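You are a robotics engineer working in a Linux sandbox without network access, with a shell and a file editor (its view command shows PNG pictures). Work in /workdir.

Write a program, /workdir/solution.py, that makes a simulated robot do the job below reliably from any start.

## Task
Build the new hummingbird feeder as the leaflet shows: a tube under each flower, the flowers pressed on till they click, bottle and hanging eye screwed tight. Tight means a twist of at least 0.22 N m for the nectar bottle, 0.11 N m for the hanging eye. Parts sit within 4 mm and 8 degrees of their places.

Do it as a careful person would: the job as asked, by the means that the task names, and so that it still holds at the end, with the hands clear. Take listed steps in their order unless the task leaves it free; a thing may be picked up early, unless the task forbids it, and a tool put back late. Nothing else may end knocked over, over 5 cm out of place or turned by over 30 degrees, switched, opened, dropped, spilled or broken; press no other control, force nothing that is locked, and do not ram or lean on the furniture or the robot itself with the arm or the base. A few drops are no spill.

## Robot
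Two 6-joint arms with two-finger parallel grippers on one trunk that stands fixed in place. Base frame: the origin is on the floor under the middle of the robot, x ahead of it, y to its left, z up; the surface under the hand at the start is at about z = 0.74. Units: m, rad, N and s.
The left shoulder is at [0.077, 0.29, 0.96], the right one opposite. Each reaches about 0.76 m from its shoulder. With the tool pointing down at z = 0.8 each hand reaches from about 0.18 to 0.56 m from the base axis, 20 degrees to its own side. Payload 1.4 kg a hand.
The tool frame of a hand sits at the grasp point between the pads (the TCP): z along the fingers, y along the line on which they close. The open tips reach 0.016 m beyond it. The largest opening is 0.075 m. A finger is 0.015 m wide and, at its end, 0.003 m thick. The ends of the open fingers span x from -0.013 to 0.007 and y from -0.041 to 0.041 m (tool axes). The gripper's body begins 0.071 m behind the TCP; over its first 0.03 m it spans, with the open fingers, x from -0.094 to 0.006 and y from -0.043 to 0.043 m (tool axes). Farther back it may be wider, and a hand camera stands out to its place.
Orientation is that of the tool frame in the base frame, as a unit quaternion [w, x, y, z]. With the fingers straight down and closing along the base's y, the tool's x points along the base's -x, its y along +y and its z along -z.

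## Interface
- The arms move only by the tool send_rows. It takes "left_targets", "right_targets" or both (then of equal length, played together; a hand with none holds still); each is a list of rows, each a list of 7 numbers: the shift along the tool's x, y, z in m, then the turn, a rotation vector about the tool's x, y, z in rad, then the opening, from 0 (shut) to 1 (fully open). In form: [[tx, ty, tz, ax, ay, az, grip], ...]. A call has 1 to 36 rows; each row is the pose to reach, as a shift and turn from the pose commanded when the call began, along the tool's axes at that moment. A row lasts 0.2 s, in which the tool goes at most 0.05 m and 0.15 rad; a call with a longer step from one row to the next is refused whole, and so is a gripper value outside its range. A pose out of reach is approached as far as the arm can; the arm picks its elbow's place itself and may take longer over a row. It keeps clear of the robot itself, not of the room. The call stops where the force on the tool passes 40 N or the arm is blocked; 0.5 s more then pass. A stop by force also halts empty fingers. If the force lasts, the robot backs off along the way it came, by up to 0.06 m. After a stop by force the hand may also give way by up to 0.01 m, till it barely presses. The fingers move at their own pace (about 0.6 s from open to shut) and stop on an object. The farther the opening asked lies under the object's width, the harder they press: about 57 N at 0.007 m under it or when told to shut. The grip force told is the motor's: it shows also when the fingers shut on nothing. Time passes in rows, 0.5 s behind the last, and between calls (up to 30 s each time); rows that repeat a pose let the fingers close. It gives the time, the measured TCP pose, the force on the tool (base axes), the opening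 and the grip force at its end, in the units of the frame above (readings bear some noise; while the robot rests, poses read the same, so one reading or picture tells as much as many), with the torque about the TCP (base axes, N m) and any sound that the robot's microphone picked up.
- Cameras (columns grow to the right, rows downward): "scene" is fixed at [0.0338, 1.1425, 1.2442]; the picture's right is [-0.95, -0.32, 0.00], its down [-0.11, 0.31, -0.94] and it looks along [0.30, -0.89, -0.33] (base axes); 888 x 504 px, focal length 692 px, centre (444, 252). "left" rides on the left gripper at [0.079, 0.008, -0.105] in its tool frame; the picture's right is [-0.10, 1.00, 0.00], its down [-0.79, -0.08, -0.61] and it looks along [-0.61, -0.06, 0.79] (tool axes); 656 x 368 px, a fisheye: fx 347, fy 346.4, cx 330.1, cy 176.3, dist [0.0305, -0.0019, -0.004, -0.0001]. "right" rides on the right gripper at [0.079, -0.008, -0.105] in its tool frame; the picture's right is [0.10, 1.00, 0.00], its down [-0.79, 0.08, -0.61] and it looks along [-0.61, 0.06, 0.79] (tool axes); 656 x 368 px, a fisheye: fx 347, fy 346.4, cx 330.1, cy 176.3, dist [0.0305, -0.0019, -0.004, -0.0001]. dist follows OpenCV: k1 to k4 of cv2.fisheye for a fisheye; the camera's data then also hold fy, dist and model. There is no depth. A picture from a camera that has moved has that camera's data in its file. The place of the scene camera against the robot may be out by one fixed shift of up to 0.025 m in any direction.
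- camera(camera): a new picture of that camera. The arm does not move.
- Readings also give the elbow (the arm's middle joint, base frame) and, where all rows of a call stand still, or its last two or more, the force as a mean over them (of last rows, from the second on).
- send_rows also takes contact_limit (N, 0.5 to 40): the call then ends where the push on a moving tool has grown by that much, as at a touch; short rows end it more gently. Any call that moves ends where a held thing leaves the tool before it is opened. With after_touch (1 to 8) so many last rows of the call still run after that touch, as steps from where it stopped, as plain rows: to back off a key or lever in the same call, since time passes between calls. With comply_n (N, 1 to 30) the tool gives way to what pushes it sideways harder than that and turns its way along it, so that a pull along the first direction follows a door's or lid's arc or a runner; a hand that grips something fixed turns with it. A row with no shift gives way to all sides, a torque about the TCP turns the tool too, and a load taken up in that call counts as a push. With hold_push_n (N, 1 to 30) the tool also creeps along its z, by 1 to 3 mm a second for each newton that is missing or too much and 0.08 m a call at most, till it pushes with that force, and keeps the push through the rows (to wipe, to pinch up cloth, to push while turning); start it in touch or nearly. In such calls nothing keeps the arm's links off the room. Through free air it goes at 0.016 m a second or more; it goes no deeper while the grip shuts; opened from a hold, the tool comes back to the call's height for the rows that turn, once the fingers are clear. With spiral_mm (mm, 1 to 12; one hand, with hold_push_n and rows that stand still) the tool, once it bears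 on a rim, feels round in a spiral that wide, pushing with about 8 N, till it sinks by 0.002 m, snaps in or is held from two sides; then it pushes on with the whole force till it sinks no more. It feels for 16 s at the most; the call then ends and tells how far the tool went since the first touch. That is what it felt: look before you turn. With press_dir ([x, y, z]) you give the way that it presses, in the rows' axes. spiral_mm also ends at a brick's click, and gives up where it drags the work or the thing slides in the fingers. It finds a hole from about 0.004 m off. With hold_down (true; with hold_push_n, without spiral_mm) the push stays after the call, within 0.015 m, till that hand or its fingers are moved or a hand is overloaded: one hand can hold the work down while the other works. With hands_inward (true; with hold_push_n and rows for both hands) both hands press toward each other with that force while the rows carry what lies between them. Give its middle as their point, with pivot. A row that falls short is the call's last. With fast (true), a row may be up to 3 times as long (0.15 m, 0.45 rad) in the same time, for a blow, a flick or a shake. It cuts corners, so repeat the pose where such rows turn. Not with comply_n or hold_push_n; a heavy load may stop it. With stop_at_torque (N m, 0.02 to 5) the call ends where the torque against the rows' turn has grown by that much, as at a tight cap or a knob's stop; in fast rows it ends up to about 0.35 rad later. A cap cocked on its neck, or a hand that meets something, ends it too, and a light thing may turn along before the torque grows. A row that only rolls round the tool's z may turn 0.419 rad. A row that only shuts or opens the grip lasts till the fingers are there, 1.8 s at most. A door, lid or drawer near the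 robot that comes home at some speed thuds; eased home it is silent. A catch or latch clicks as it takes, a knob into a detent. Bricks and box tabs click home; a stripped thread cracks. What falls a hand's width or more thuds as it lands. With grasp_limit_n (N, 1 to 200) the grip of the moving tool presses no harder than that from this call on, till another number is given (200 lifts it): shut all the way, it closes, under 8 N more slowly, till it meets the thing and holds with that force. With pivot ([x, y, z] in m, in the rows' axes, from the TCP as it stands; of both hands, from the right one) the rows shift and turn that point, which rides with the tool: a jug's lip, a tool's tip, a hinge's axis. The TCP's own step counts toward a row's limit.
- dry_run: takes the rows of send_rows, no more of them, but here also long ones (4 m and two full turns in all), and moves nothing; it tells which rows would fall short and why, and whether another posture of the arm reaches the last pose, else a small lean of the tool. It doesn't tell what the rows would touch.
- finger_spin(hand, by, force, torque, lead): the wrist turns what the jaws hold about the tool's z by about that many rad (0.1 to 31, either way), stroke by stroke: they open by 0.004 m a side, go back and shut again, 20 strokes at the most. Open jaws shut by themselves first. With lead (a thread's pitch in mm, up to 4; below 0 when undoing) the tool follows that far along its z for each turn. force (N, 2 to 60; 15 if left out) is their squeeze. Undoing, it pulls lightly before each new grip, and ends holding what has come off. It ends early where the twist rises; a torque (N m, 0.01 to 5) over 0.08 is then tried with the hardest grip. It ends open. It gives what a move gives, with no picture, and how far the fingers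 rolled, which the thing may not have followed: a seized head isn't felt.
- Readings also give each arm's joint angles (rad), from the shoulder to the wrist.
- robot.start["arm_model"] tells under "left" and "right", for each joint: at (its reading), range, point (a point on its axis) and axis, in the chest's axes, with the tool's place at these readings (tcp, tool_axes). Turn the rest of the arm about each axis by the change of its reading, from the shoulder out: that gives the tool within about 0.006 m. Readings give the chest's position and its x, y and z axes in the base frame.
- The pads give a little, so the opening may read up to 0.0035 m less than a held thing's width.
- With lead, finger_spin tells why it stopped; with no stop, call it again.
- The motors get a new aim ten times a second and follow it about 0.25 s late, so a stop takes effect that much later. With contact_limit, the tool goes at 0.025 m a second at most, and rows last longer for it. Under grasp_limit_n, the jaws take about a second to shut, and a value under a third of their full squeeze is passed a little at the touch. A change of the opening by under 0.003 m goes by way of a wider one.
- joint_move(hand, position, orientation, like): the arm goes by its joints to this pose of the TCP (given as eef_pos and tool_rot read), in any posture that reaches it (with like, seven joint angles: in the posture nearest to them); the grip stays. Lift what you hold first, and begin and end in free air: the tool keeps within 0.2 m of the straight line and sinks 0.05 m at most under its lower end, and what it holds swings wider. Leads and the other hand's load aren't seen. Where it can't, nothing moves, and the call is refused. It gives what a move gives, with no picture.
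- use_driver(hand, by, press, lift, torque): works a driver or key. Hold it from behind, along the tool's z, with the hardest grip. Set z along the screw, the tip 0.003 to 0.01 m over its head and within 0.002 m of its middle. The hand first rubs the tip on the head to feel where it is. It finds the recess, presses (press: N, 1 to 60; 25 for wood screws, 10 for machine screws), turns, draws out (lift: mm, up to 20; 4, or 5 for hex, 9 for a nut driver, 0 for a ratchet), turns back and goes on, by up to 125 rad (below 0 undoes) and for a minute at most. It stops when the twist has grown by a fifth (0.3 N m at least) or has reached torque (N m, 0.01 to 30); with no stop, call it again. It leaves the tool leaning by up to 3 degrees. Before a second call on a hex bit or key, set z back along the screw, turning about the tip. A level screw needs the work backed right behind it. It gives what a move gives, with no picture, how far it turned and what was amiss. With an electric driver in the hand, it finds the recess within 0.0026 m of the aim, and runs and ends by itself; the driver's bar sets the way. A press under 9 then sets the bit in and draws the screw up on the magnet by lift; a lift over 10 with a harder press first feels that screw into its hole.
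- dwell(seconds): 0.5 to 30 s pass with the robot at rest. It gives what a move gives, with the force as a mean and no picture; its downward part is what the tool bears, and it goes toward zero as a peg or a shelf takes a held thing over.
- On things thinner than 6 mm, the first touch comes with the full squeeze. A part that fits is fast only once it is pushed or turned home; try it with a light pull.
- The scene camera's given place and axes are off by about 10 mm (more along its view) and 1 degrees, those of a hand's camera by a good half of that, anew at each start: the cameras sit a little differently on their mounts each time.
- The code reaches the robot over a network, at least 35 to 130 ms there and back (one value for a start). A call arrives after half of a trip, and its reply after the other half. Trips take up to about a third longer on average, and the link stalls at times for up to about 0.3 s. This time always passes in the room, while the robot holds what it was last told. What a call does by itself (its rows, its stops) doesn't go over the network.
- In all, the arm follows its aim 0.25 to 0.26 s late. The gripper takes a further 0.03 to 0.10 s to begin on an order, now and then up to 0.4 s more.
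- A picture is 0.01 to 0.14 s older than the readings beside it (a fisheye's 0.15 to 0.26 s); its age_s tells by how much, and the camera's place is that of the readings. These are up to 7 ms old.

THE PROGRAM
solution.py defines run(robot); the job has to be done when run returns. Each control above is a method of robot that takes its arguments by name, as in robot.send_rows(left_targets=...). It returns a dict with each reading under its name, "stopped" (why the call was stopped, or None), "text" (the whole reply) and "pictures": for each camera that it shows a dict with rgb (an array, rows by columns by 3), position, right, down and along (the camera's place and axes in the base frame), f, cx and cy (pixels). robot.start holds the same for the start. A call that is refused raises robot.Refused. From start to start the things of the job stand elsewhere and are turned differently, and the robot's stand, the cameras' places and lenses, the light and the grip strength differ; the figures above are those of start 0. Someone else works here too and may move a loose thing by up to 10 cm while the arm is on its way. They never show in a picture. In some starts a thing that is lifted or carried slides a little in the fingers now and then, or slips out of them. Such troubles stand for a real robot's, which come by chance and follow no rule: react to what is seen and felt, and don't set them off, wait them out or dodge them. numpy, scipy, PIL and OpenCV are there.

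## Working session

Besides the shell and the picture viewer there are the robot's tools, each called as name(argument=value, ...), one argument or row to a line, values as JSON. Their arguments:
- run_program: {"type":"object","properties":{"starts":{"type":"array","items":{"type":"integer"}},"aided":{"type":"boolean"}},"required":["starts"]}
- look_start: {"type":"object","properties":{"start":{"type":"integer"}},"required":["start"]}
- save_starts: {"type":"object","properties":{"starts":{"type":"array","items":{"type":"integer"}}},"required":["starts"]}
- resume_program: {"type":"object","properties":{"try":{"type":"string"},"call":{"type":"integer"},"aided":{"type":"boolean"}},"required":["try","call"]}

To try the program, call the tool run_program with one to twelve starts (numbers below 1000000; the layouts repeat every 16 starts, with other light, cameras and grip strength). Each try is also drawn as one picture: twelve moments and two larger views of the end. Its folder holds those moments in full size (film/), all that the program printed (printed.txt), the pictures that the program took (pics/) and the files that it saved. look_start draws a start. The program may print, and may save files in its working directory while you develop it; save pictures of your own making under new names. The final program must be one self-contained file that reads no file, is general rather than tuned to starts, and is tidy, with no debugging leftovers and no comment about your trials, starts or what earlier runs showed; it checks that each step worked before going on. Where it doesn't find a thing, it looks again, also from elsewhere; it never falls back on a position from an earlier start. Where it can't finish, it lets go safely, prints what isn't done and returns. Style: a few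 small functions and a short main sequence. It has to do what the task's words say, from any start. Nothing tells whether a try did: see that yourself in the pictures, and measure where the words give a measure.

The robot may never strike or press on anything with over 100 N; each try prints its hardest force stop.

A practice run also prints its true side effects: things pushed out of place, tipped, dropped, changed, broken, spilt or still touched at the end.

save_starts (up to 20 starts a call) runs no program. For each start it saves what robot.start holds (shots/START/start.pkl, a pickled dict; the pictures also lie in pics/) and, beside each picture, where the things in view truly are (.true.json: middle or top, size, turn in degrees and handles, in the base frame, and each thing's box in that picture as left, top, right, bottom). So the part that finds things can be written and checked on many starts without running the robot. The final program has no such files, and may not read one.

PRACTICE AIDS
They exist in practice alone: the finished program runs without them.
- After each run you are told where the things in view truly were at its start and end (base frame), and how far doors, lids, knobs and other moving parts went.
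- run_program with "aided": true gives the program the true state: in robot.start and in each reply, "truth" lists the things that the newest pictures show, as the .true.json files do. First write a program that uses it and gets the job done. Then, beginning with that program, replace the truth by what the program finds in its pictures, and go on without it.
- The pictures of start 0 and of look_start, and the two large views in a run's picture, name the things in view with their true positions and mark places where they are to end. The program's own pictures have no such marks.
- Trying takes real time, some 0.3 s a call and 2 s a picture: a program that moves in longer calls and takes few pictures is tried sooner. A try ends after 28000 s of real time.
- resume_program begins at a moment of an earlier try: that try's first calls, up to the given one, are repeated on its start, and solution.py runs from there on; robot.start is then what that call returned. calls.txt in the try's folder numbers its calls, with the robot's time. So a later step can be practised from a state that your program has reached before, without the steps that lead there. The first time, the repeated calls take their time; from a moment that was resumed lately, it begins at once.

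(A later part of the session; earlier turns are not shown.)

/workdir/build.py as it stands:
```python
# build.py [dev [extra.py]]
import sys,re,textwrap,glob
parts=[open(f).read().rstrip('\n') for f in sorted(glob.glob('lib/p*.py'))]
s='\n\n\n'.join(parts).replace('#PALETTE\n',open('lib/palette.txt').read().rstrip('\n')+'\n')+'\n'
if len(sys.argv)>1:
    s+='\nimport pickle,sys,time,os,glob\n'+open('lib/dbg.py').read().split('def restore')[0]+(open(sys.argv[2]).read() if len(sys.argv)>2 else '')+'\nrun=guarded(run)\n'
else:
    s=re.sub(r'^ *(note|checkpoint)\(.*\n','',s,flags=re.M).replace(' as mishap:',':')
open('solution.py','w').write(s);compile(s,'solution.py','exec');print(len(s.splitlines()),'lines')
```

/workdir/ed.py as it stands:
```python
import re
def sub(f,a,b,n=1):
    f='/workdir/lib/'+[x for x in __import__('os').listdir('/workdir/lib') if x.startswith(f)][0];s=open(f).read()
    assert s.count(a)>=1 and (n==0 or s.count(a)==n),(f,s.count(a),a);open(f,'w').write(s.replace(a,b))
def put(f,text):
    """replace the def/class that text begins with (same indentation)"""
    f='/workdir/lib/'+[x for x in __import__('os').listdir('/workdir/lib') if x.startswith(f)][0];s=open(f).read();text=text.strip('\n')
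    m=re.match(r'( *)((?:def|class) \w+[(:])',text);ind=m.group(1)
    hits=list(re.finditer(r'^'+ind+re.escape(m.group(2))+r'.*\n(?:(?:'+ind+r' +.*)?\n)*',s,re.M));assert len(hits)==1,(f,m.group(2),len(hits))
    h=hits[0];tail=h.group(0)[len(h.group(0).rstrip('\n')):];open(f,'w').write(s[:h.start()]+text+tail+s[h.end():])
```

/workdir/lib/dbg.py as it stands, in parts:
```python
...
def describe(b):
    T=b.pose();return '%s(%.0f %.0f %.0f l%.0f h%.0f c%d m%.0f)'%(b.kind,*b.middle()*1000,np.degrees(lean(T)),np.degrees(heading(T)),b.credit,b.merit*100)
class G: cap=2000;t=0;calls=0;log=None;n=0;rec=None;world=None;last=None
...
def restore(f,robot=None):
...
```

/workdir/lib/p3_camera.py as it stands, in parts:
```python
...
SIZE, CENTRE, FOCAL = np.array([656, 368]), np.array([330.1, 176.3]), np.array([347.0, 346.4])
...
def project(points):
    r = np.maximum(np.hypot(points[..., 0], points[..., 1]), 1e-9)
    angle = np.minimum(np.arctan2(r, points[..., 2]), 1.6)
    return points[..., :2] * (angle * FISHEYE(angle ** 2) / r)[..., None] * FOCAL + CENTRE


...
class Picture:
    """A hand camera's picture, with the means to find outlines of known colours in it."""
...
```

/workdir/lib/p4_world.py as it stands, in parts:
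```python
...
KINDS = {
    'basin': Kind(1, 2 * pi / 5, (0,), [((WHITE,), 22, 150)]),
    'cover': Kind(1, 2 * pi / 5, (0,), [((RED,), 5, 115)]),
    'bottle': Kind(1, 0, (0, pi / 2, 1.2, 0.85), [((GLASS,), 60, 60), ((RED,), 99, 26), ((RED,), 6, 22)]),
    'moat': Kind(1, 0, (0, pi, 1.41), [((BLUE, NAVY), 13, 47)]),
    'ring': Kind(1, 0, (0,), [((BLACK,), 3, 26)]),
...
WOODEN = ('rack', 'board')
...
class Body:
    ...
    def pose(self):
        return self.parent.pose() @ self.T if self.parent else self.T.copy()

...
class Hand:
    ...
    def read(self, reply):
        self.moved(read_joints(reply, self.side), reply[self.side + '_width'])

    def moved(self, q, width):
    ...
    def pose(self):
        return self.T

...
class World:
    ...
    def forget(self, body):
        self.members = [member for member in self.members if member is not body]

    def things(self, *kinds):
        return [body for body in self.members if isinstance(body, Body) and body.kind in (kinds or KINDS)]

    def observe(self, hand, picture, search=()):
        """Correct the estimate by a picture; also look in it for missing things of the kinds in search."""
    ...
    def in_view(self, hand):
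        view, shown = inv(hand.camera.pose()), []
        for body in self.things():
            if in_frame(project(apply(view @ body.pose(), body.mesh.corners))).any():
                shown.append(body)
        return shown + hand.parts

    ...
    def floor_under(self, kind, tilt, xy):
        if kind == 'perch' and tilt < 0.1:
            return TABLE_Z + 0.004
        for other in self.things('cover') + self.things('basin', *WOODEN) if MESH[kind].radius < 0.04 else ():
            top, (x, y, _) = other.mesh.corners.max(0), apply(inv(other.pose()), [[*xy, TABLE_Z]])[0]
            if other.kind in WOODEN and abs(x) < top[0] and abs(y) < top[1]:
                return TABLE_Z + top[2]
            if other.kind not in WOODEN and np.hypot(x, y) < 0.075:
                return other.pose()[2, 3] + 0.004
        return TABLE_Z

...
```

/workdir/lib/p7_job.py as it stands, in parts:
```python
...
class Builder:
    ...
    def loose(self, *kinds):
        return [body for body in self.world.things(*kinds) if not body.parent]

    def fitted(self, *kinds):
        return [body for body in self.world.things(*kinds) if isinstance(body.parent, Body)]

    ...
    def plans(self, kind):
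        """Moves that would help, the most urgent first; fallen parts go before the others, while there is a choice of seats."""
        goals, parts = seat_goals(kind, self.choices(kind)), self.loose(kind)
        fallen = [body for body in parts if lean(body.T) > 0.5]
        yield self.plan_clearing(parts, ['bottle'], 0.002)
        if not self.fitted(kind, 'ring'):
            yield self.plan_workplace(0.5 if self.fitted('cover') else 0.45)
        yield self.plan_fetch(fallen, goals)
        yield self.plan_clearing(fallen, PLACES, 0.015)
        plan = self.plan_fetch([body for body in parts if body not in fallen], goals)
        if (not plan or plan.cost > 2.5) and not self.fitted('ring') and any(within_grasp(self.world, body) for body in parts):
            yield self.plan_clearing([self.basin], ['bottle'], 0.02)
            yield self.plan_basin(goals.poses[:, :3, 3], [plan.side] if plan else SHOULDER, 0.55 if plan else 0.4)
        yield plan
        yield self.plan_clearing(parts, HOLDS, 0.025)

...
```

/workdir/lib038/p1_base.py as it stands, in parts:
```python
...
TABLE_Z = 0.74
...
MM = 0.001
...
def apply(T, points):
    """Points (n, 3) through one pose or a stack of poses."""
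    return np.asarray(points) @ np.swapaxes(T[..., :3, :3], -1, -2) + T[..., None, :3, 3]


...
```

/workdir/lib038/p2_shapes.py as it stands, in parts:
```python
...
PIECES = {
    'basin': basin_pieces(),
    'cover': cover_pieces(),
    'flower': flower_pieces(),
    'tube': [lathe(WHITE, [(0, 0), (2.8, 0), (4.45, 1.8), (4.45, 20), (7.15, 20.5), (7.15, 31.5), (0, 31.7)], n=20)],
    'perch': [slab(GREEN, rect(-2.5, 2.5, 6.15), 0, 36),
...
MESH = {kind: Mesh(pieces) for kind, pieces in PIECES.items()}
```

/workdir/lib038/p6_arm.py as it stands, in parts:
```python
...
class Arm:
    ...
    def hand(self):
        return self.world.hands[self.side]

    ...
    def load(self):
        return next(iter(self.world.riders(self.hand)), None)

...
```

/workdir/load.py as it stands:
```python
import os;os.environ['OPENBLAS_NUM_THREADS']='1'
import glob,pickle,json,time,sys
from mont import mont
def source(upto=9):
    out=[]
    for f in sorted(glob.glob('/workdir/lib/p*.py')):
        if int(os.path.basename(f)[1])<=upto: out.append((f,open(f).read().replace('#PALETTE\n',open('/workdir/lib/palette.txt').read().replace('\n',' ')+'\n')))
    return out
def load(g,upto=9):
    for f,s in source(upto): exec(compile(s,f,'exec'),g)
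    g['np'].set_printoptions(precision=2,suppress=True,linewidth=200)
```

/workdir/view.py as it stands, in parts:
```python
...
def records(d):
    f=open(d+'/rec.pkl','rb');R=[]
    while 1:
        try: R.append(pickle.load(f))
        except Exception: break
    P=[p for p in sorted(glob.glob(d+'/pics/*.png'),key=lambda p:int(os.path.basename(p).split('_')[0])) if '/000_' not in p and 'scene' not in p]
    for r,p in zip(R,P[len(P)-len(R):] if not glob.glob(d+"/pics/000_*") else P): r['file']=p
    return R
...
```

View /workdir/v/m.png

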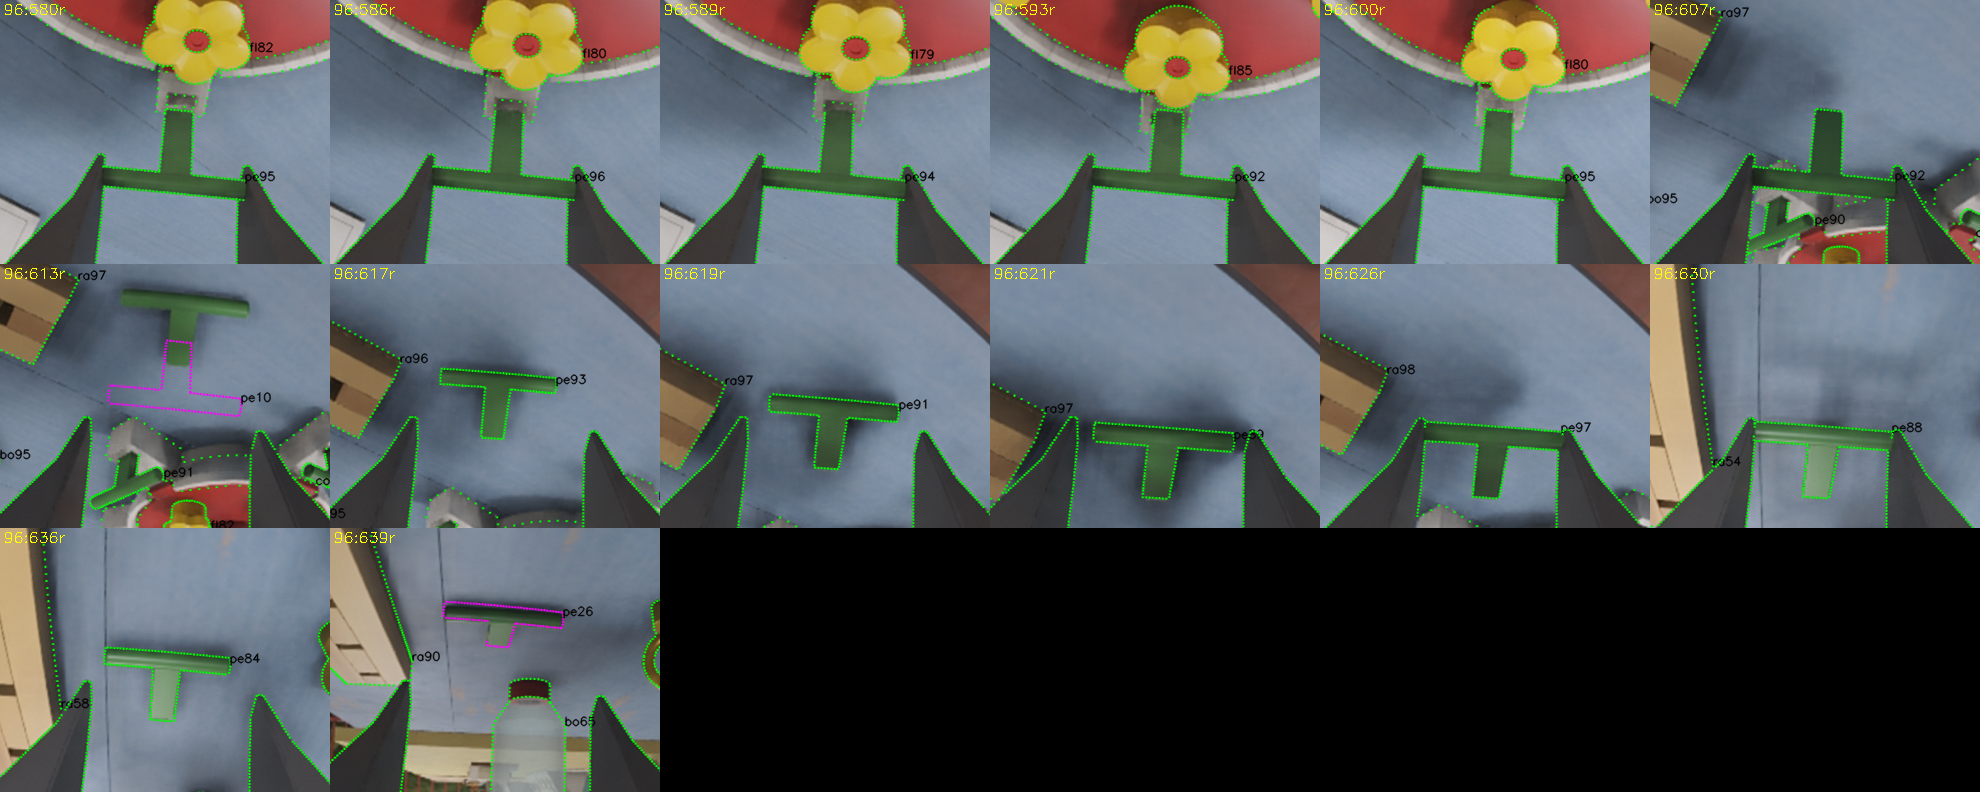

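```bash
cd /workdir && awk '$1>=470 && $1<=565' runs/038_start96/log.txt | cut -c1-130; cat mo.py; python mo.py 038 96 568 602 | cut -c1-190
```

```text
470 t704   held w 54.8 [13.2 1.3 44.6] q0.85
470 t704 FIT [530.4 -116.3] right tilt 21 r502 q3 1.03 q5 0.3 q6 0.9
486 t729   aimed [0.9 0.1 15.8] -0.1 3.6 q0.95
487 t731   down 8.5 [0.5 0.2 12.1]
488 t731   touched [0.5 0.3 13.2] [-0.3 0.5]
495 t741   aimed [0.4 -0.0 18.7] 2.2 16.7 q0.94
496 t744   down 8.5 [2.2 2.0 12.9]
497 t744   touched [2.9 1.4 13.5] [-1.7 2.7]
506 t757   aimed [-0.3 0.1 18.6] 1.7 18.7 q0.95
507 t760   down 8.5 [1.4 0.5 5.1]
508 t762   down 0 [1.2 0.2 -2.5]
512 t766   after [-0.2 0.0 -1.1] 3.4 q0.94 True
512 t766 PICK perch(360 -309 765 l0 h90 c2 m97) right tilt 21 w56 o75 cost 2.9 
522 t781   width 54.7
524 t784   held w 54.7 [12.9 1.5 44.0] q0.78
524 t784 FIT [517.5 5.1] right tilt 20 r547 q3 0.72 q5 -0.0 q6 -0.2
545 t820   aimed [1.0 1.5 18.8] 1.8 14.9 q0.97
546 t822   down 8.5 [2.3 1.6 11.8]
548 t824   touched [2.4 1.2 12.7] [-2.4 -0.7]
564 t850   aimed [-0.9 0.3 14.9] 3.5 3.6 q0.95
565 t851   down 8.5 [-1.7 -0.8 14.3]
# mo.py RUN start a b
from load import *
load(globals(),1)
d=f'runs/{sys.argv[1]}_start{sys.argv[2]}';a,b=map(int,sys.argv[3:5]);f=open(d+'/moves.pkl','rb')
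while 1:
    try: m=pickle.load(f)
    except: break
    if a<=m[0]<=b:
        print(m[0],m[1][0],m[6],len(m[7]),(forward(m[1],m[3])[:3,3]*1000).round(),'lag',((m[2]-m[3])*1000).round().astype(int),'q',m[3],'F',m[4][:3].round())
        if len(sys.argv)>5 and m[0]==int(sys.argv[5]): print(m[7])
568 r follow 5 [518.   1. 805.] lag [  0   3 -23  22   0   0] q [ 0.6   1.25  0.53  1.07  0.01 -0.16] F [2. 0. 1.]
571 r follow 4 [523.   4. 810.] lag [  0  -9  23 -11  -1  -1] q [ 0.6   1.26  0.51  1.07  0.01 -0.16] F [-2. -2. -1.]
572 r shake 10 [519.   1. 810.] lag [  1 -14  36 -20  -3  -4] q [ 0.6   1.26  0.5   1.1   0.01 -0.16] F [-2. -1. -1.]
573 r shake 10 [516.   1. 810.] lag [ -1  -8  22 -12  -3  -3] q [ 0.6   1.26  0.51  1.1   0.01 -0.16] F [-1. -0.  1.]
576 r follow 4 [519.   1. 809.] lag [  2  -7  13 -24   1   2] q [ 0.6   1.26  0.51  1.09  0.01 -0.16] F [-1.  0.  0.]
577 r shake 10 [518.   2. 808.] lag [  0  14 -32  13  -4  -4] q [ 0.6   1.24  0.55  1.06  0.01 -0.16] F [-4. -2.  0.]
578 r shake 10 [523.   4. 810.] lag [  0  13 -25   0  -3  -4] q [ 0.6   1.24  0.55  1.05  0.01 -0.16] F [-2. -1.  0.]
581 r follow 4 [522.   3. 810.] lag [  1  18 -36  20  -3   0] q [ 0.6   1.22  0.58  1.03  0.01 -0.16] F [ 3.  2. -0.]
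582 r shake 10 [523.   5. 809.] lag [ -1   6 -16   1  -6  -4] q [ 0.6   1.24  0.56  1.03  0.01 -0.16] F [-2. -2. -0.]
583 r shake 10 [524.   4. 809.] lag [ 0 -6 11 -6 -5 -4] q [ 0.6   1.25  0.53  1.05  0.02 -0.16] F [-4. -3. -1.]
584 r follow 9 [525.   7. 805.] lag [-1 10 26  0  1  5] q [ 0.6   1.31  0.42  1.11  0.01 -0.16] F [2. 1. 4.]
587 r follow 5 [525.   7. 805.] lag [  0 -15  13   5   0   2] q [ 0.6   1.34  0.37  1.13  0.01 -0.16] F [3. 1. 1.]
590 r follow 4 [524.   6. 812.] lag [ -1  18 -30  32   2   4] q [ 0.6   1.26  0.5   1.07  0.01 -0.16] F [-1. -2.  1.]
591 r follow 4 [520.   2. 807.] lag [  0 -16  28 -16   2  -2] q [ 0.6   1.3   0.44  1.13  0.01 -0.16] F [-1. -1. -0.]
594 r follow 4 [519.   1. 806.] lag [  0  15 -41  20   1   0] q [ 0.6   1.28  0.47  1.11  0.01 -0.16] F [-3. -3. -0.]
595 r follow 4 [518.   0. 805.] lag [ -1   9 -33  14   1  -1] q [ 0.6   1.29  0.46  1.12  0.01 -0.16] F [-4. -3. -0.]
596 r follow 4 [519.   2. 807.] lag [ -2  15 -35  23   1  -1] q [ 0.6   1.29  0.46  1.11  0.01 -0.16] F [-1.  0.  2.]
597 r shake 10 [522.   3. 807.] lag [ -3  -6   6 -12  -5  -4] q [ 0.6   1.31  0.42  1.13  0.02 -0.15] F [-1. -1. -0.]
598 r shake 10 [520.   0. 809.] lag [-1  1  1  1 -3 -3] q [ 0.6   1.3   0.43  1.14  0.02 -0.15] F [-1. -0.  0.]
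601 r shake 10 [521.   0. 809.] lag [  0 -23  47 -27  -5  -3] q [ 0.6   1.32  0.38  1.16  0.02 -0.15] F [-1. -0.  0.]
602 r shake 10 [514.  -2. 812.] lag [ -1  16 -18   7  -4  -3] q [ 0.6   1.28  0.44  1.16  0.02 -0.15] F [-4. -5. -1.]
```

```bash
cd /workdir && cat > q3.py <<'E'
import glob,re,numpy as np
E=[]
for f in sorted(glob.glob('runs/03[578]*/log.txt')):
    cur=None
    for l in open(f):
        m=re.search(r'PICK (\w+).*cost (\S+)',l)
        if m: kind,cost=m.groups()
        m=re.search(r'^(\d+) .*FIT .* tilt (-?\d+) r(\d+) q3 (\S+)',l)
        if m: cur=[float(m[4]),kind,f[14:-8]+':'+m[1],'tilt',m[2],'r',m[3],'cost',cost,int(m[1])]
        elif cur and re.search('after|MISHAP|stroke',l): cur[-1]=int(l.split()[0])-cur[-1];E.append(cur+['MISHAP']*('MISHAP' in l));cur=None
for e in sorted(E):
    if e[0]<.93 or (float(e[8])>2.2 and int(e[6])>480): print(*e)
for a in (.93,1,1.1,1.3,1.6): print(a,np.percentile([e[9] for e in E if a<=e[0]<a+.1],[50,90,100]))
E
python q3.py
```

```text
0.55 flower 83:336 tilt 32 r 589 cost 2.5 24
0.59 flower 83:306 tilt 32 r 588 cost 2.5 4 MISHAP
0.59 flower 83:321 tilt 32 r 588 cost 2.5 4 MISHAP
0.62 flower 99:319 tilt 32 r 589 cost 2.5 6 MISHAP
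0.63 flower 99:299 tilt 32 r 588 cost 2.5 9 MISHAP
0.66 perch 81:538 tilt 21 r 559 cost 3.2 26
0.69 flower 115:292 tilt 32 r 584 cost 2.3 80
0.71 flower 83:252 tilt 31 r 582 cost 1.4 42
0.72 flower 111:367 tilt 32 r 603 cost 1.8 25
0.72 perch 96:524 tilt 20 r 547 cost 2.9 78 MISHAP
0.73 flower 99:254 tilt 32 r 583 cost 2.2 31
0.79 flower 99:223 tilt 25 r 551 cost 0.8 18
0.8 perch 105:759 tilt 28 r 578 cost 2.4 18
0.81 perch 89:522 tilt 28 r 579 cost 2.3 33
0.82 flower 83:219 tilt 25 r 548 cost 0.8 22
0.82 perch 115:509 tilt 13 r 498 cost 1.5 50
0.83 perch 89:490 tilt 28 r 577 cost 2.4 20
0.84 perch 105:789 tilt 28 r 580 cost 2.4 37
0.85 cover 90:44 tilt 34 r 608 cost 1.8 25
0.88 flower 115:223 tilt 26 r 551 cost 0.8 22
0.9 perch 103:520 tilt 28 r 568 cost 1.4 14
0.91 tube 84:508 tilt -35 r 565 cost 2.4 23
0.92 flower 86:340 tilt 26 r 573 cost 0.8 13
0.95 flower 115:384 tilt 38 r 591 cost 2.4 57
1.1 flower 88:505 tilt -13 r 481 cost 4.0 15
1.1 ring 90:600 tilt 42 r 607 cost 2.4 17
1.12 ring 106:901 tilt 42 r 608 cost 2.5 15
1.24 perch 96:682 tilt 28 r 538 cost 3.2 28
1.31 tube 106:364 tilt 48 r 489 cost 2.4 93 MISHAP
1.35 tube 106:470 tilt 48 r 488 cost 2.4 97
1.52 tube 116:298 tilt 49 r 511 cost 3.8 29
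1.59 tube 100:500 tilt 51 r 526 cost 3.7 109 MISHAP
1.66 tube 84:402 tilt 50 r 508 cost 3.6 19
1.71 cover 80:45 tilt 42 r 524 cost 2.4 22
1.71 cover 96:46 tilt 42 r 521 cost 2.4 27
1.75 tube 106:231 tilt 43 r 485 cost 2.4 120 MISHAP
1.86 tube 100:621 tilt 51 r 522 cost 3.7 23
2.02 tube 100:386 tilt 50 r 522 cost 3.7 102 MISHAP
0.93 [18.  31.8 57. ]
1 [18.  30.2 81. ]
1.1 [ 17.   30.1 128. ]
1.3 [ 16.   25.3 101. ]
1.6 [15.5 35.4 93. ]
```

```bash
cd /workdir && python - <<'E'
from ed import *
sub('p7',"0.55 if plan else 0.4)","0.52 if plan else 0.4)")
E
cat > t104.py <<'E'
from view import *
load(globals());exec(open('lib/dbg.py').read());G.log=sys.stdout
d='038_start104';R=records('runs/'+d)
for c in (217,221,224,227):
    b=restore(d+'/state_0227*');w=b.world
    t=min(b.fitted('tube'),key=lambda x:norm(x.pose()[:2,3]-[.37,-.009]));w.forget(t)
    r=[r for r in R if r['call']==c][0];h=w.hands[r['side']];h.moved(r['q'],r['w']);P=Picture(cv2.imread(r['file'])[:,:,::-1]);w.observe(h,P);w.observe(h,P,KINDS)
    print(c,[describe(x) for x in b.loose('tube')])
    if b.loose('tube'):
        p=next(filter(None,b.plans('tube')),None);print(p and (p.cost,p.side,p.body.kind,p.goals.depth))
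E
python t104.py
```

```text
217 []
221 []
224 []
227 []
```

```bash
cd /workdir && grep -n -A6 "def blobs" lib035/p4_world.py lib037/p4_world.py | cut -c1-200; cat lib/p2_shapes.py | sed -n 1,100p
```

```text
lib035/p4_world.py:252:    def blobs(self, picture, hand, kind):
lib035/p4_world.py-253-        """Viewing rays to the kind's patches that no known thing explains, each with the patch's height."""
lib035/p4_world.py-254-        camera, unexplained = hand.camera.pose(), np.ones(SIZE[::-1], np.uint8)
lib035/p4_world.py-255-        for body in self.in_view(hand):
lib035/p4_world.py-256-            for _, rings in PIECES[body.kind] if (body.kind in WOODEN) == (kind in WOODEN) else ():
lib035/p4_world.py-257-                pixels = project(apply(inv(camera) @ body.pose(), rings.reshape(-1, 3) * MM))
lib035/p4_world.py-258-                hull = cv2.convexHull(pixels.round().astype(np.int32))
--
lib037/p4_world.py:256:    def blobs(self, picture, hand, kind):
lib037/p4_world.py-257-        """Viewing rays to the kind's patches that no known thing explains, each with the patch's height."""
lib037/p4_world.py-258-        camera, unexplained = hand.camera.pose(), np.ones(SIZE[::-1], np.uint8)
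lib037/p4_world.py-259-        for body in self.in_view(hand):
lib037/p4_world.py-260-            for _, rings in PIECES[body.kind] if (body.kind in WOODEN) == (kind in WOODEN) else ():
lib037/p4_world.py-261-                pixels = project(apply(inv(camera) @ body.pose(), rings.reshape(-1, 3) * MM))
lib037/p4_world.py-262-                hull = cv2.convexHull(pixels.round().astype(np.int32))
# ---------------------------------------------------------------- shapes (drawn in mm)

TABLE, WHITE, RED, YELLOW, GREEN, BLACK, BLUE, NAVY, BRASS, WOOD, GREY, GLASS, STEEL, SHADE, HIDDEN = range(15)
FIVE = [turn(z=k * 2 * pi / 5) for k in range(5)]


def arc(r, start=0.0, end=2 * pi, n=24):
    a = np.linspace(start, end, n, endpoint=abs(end - start) < 2 * pi)
    return np.c_[np.cos(a), np.sin(a)] * np.reshape(r, (-1, 1))


def rect(x0, x1, half):
    return np.array([[x0, -half], [x1, -half], [x1, half], [x0, half]], float)


def loft(colours, levels, T=np.eye(4)):
    """A surface through (outline, height) levels, with one colour or one for each band."""
    rings = np.array([np.c_[outline, np.full(len(outline), z)] for outline, z in levels])
    return np.broadcast_to(colours, len(levels) - 1), apply(T, rings)


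def lathe(colours, profile, T=np.eye(4), n=24):
    return loft(colours, [(arc(r, n=n), z) for r, z in profile], T)


def slab(colour, outline, bottom, top, T=np.eye(4), hole=None):
    """A prism, with a dark hole in its top if one is given."""
    middle = outline * 0 + (outline if hole is None else hole).mean(0)
    levels = [(middle, bottom), (outline, bottom), (outline, top)]
    if hole is None:
        return loft(colour, levels + [(middle, top)], T)
    return loft([colour] * 3 + [SHADE], levels + [(hole, top), (middle, top)], T)


def basin_pieces():
    lip = np.vstack([arc(77.5, 0.16, 1.097, 8), arc(73.5, 1.097, 0.16, 8)])
    return [lathe([SHADE, SHADE, WHITE, WHITE, WHITE, WHITE],
                  [(0, 0), (60, 0), (72.6, 13), (78, 28), (65.8, 28), (60, 5), (0, 5)], n=50),
            slab(WHITE, arc(9), 0, 65),
            *[slab(WHITE, rect(68, 112.7, 10.9), 0, 20.5, T, rect(100.4, 107.3, 6.5)) for T in FIVE],
            *[slab(WHITE, lip, 28, 34, T) for T in FIVE]]


def cover_pieces():
    edge = np.array([[30], [45], [58]]) * [np.cos(pi / 5), -np.sin(pi / 5)]
    half = np.vstack([[[15, -1]], arc(15, -pi / 5, 0, 1), edge, arc(71.4, -pi / 5, -0.136, 5), [[79.3, -9.7]]])
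    sector = np.vstack([half, [[79.3, 0]], half[::-1] * [1, -1]])
    hole = unit(sector - [50, 0]) * 5 + [50, 0]
    return [slab(RED, sector, 0, 3, T, hole) for T in FIVE] + [slab(RED, arc(18.8), 0, 22, hole=arc(10.5))]


def flower_pieces():
    a = wrap(np.arange(40) * pi / 20, 2 * pi / 5)
    petals = arc(9.2 * np.cos(a) + np.sqrt(6.8 ** 2 - (9.2 * np.sin(a)) ** 2), n=40)
    rings = [(arc(r, n=40), z) for r, z in ((0, 0), (7.5, 0), (11.2, 0), (11.2, 12.5))]
    return [loft([SHADE] + [YELLOW] * 5 + [RED],
                 rings + [(petals, 12.5), (petals, 18), (arc(3.8, n=40), 18), (petals * 0, 18.5)])]


def finger_pieces(sign):
    levels = [(-60, -90, 2, 25.74), (-47.88, -69.91, 1.8, 22.76), (-11.38, -29.31, 0.85, 7.58),
              (1.96, -17.19, 0.06, 5.18), (15.59, -5.05, 0.07, 2.77), (15.59, 6, 1, 1)]
    return [loft(GREY, [(np.array([[back, inner], [6, inner], [6, outer], [back, inner + 1]])[::sign] * [1, sign], z)
                        for z, back, inner, outer in levels])]


PIECES = {
    'basin': basin_pieces(),
    'cover': cover_pieces(),
    'flower': flower_pieces(),
    'tube': [lathe(WHITE, [(0, 0), (2.8, 0), (4.45, 1.8), (4.45, 20), (7.15, 20.5), (7.15, 31.5), (0, 31.7)], n=20)],
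    'perch': [slab(GREEN, rect(-2.5, 2.5, 6.15), 0, 36),
              slab(GREEN, arc(3.85, n=16), -28, 28, at(z=37.4) @ turn(x=pi / 2))],
    'ring': [lathe(BLACK, [(14, 0), (17.9, 0), (17.9, 6.8), (10.25, 6.8), (10.25, 0), (14, 0)])],
    'bottle': [lathe([RED] * 3 + [GLASS] * 4 + [RED] * 2 + [STEEL] * 2,
                     [(0, 0), (16, 0), (16, 14), (15.4, 14), (28, 33), (28, 91.5), (22, 97.5), (19.5, 97.5),
                      (19.5, 100), (2.8, 100), (2.8, 134.5), (0, 134.5)])],
    'moat': [lathe([BLUE, NAVY, BLUE, NAVY, NAVY, NAVY, BLUE, NAVY],
                   [(3.7, 0), (22.1, 0), (25.8, 23.4), (22.3, 23.4), (19, 3), (6.9, 3), (6.9, 26.5), (3.7, 26.5), (3.7, 0)])],
    'eye': [lathe(BRASS, [(0, 0), (7.4, 0), (7.4, 12), (0, 12)], n=16),
            lathe(BRASS, np.vstack([arc(2.5, n=10), arc(2.5, n=10)[:2]]) + [11.6, 0], at(z=26.3) @ turn(x=pi / 2))],
    'rack': [slab(WOOD, rect(-22, 22, 115.6), 0, 17.5)],
    'board': [slab(WOOD, rect(-34.8, 34.8, 74.3), 0, 11)],
    'finger': finger_pieces(1),
    'thumb': finger_pieces(-1),
    'palm': [slab(HIDDEN, rect(-94, 9, 70), -100, -56)],
    'plate': [slab(HIDDEN, rect(0, 166, 460), 810, 865)],
}


class Mesh:
    """Coloured quads, the edges between them, and dots spread over the surface."""

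    def __init__(self, pieces):
        corners, quads, colours, edges = [], [], [], []
        for colour, rings in pieces:
            levels, n = rings.shape[:2]
            a = sum(map(len, corners)) + np.arange(levels * n).reshape(-1, n)
            f = sum(map(len, quads)) + np.arange((levels - 1) * n).reshape(-1, n)
            b = np.roll(a, -1, 1)
```

```bash
cd /workdir && python - <<'E'
from ed import *
sub('p4','''        """Viewing rays to the kind's patches that no known thing explains, each with the patch's height."""
        camera, unexplained = hand.camera.pose(), np.ones(SIZE[::-1], np.uint8)
        for body in self.in_view(hand):
            for _, rings in PIECES[body.kind] if (body.kind in WOODEN) == (kind in WOODEN) else ():
                pixels = project(apply(inv(camera) @ body.pose(), rings.reshape(-1, 3) * MM))
                hull = cv2.convexHull(pixels.round().astype(np.int32))
                cv2.polylines(cv2.fillConvexPoly(unexplained, hull, 0), [hull], True, 0, 3)
''','''        """Viewing rays to the kind's patches that no known thing explains, each with the patch's height."""
        camera, unexplained = hand.camera.pose(), self.unexplained(hand, kind)
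''')
sub('p4','''    def blobs(self, picture, hand, kind):''','''    def unexplained(self, hand, kind):
        """The pixels in which no known thing shows, other than those on which a part of the kind may lie."""
        view, mask = inv(hand.camera.pose()), np.ones(SIZE[::-1], np.uint8)
        pieces = [(apply(body.pose(), rings.reshape(-1, 3) * MM), int(body.kind == 'cover' and body.fast and kind != 'bottle'))
                  for body in self.in_view(hand) if (body.kind in WOODEN) == (kind in WOODEN) for _, rings in PIECES[body.kind]]
        for corners, ground in sorted(pieces, key=lambda piece: piece[0][:, 2].max()):
            hull = cv2.convexHull(project(apply(view, corners)).round().astype(np.int32))
            cv2.polylines(cv2.fillConvexPoly(mask, hull, ground), [hull], True, ground, 3)
        return mask

    def blobs(self, picture, hand, kind):''')
sub('p4','''        if kind == 'perch' and tilt < 0.1:
            return TABLE_Z + 0.004
        for other in self.things('cover') + self.things('basin', *WOODEN) if MESH[kind].radius < 0.04 else ():
''','''        """The height on which a loose part would rest there; a tube that is upright on the feeder is not loose."""
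        if kind == 'perch' and tilt < 0.1:
            return TABLE_Z + 0.004
        feeder = [] if kind == 'tube' and np.sin(tilt) < 0.1 else self.things('cover') + self.things('basin')
        for other in feeder + self.things(*WOODEN) if MESH[kind].radius < 0.04 else ():
''')
E
python t104.py; cat x_drop.py; for s in 1 6 18 21 25 29; do echo == $s; grep -h "DROP\|drop" runs/036_start$s/log.txt | cut -c1-100; cat runs/036_start$s/printed.txt | tail -2; done
```

```text
217 ['tube(371 -13 778 l85 h83 c1 m91)']
(np.float64(15.03021290782555), 'right', 'tube', 0)
221 []
224 ['tube(371 -13 780 l85 h83 c1 m90)']
(np.float64(10.618351186182554), 'left', 'tube', 0)
227 ['tube(372 -13 779 l82 h84 c1 m94)']
(np.float64(8.912246315819637), 'left', 'tube', 0)
# drops on purpose: plan chosen from the start's first reading
_travel=Arm.travel
def travel(self,T,opening=None):
    b=self.load
    if b and G.drops.get(b.kind) is not None:
        G.drops[b.kind]-=1
        if G.drops[b.kind]<0:
            G.drops[b.kind]=None
            route=plan_route(self.world,self.hand,T,self.hand.width,b);k=max(2,int(len(route)*G.rng.uniform(.1,1)))
            self.follow(route[:k],hold=0);note('DROP',describe(b));self.grip(self.hand.width+.02);self.grip(0)
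            raise Mishap('the held thing left the tool')
    _travel(self,T,opening)
Arm.travel=travel
_run=run
def run(robot):
    G.rng=np.random.default_rng(int(robot.start['pictures']['left']['rgb'].sum()));G.cap=2600
    G.drops={k:int(G.rng.integers(KINDS[k].count)) for k in G.rng.choice(['tube','flower','perch','ring','bottle','moat','eye','cover'],3,replace=False,p=np.array([4,4,4,1,1.5,1,1.5,1])/18)}
    note('DROPS',G.drops)
    b=Builder(robot);b.survey();checkpoint(b,'survey');build(b,PLACES)
== 1
0 t0 DROPS {np.str_('tube'): 3, np.str_('cover'): 0, np.str_('perch'): 4}
46 t82 DROP cover(616 247 800 l1 h18 c2)
192 t289 DROP tube(428 424 831 l0 h21 c2)
613 t911 DROP perch(413 -123 861 l8 h159 c2)
== 6
0 t0 DROPS {np.str_('flower'): 4, np.str_('ring'): 0, np.str_('perch'): 1}
347 t507 DROP flower(597 -331 871 l2 h52 c2)
433 t635 DROP perch(367 4 797 l1 h28 c2)
numpy/linalg/_linalg.py:2431: RuntimeWarning: invalid value encountered in det
  r = _umath_linalg.det(a, signature=signature)
== 18
0 t0 DROPS {np.str_('eye'): 0, np.str_('perch'): 1, np.str_('flower'): 2}
338 t500 DROP flower(323 -318 829 l3 h35 c2)
574 t925 DROP perch(414 -137 842 l1 h-89 c2)
998 t1612 DROP eye(535 -399 832 l2 h47 c2)
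== 21
0 t0 DROPS {np.str_('flower'): 0, np.str_('tube'): 2, np.str_('bottle'): 0}
146 t221 DROP tube(471 175 833 l2 h-29 c2)
287 t434 DROP flower(454 -207 850 l1 h73 c2)
946 t1617 DROP bottle(423 -113 893 l1 h37 c2)
== 25
0 t0 DROPS {np.str_('perch'): 2, np.str_('tube'): 4, np.str_('ring'): 0}
206 t318 DROP tube(457 93 849 l0 h-62 c2)
532 t801 DROP perch(362 -58 853 l2 h117 c2)
964 t1548 DROP ring(447 49 838 l1 h-27 c2)
== 29
0 t0 DROPS {np.str_('perch'): 2, np.str_('tube'): 2, np.str_('eye'): 0}
127 t203 DROP tube(381 -16 814 l1 h-33 c2)
1470 t3025 DROP perch(365 -282 843 l3 h110 c2)
1613 t3249 DROP eye(349 -217 804 l1 h-149 c2)
```

```bash
cd /workdir && python build.py dev && python -m pyflakes solution.py 2>/dev/null | head; cat rep.sh; timeout 500 python sv.py 038 104 96 2>&1 | cut -c1-200
```

```text
2134 lines
for d in runs/$1_start*; do echo == ${d##*start}; grep -E "MISHAP|ACCOUNT|REVIEW|REFIT|CRASH|HOPE|END|DROP|Error|SURVEY|cpu|heard.*(crack|thud|pop)" $d/log.txt | cut -c1-130 | awk 'NR<=14'; done; python tab.py $1 cover tube flower perch ring bottle moat eye | grep -v '^  [0-9]* $'
104 6s {}
96 3s {}
```

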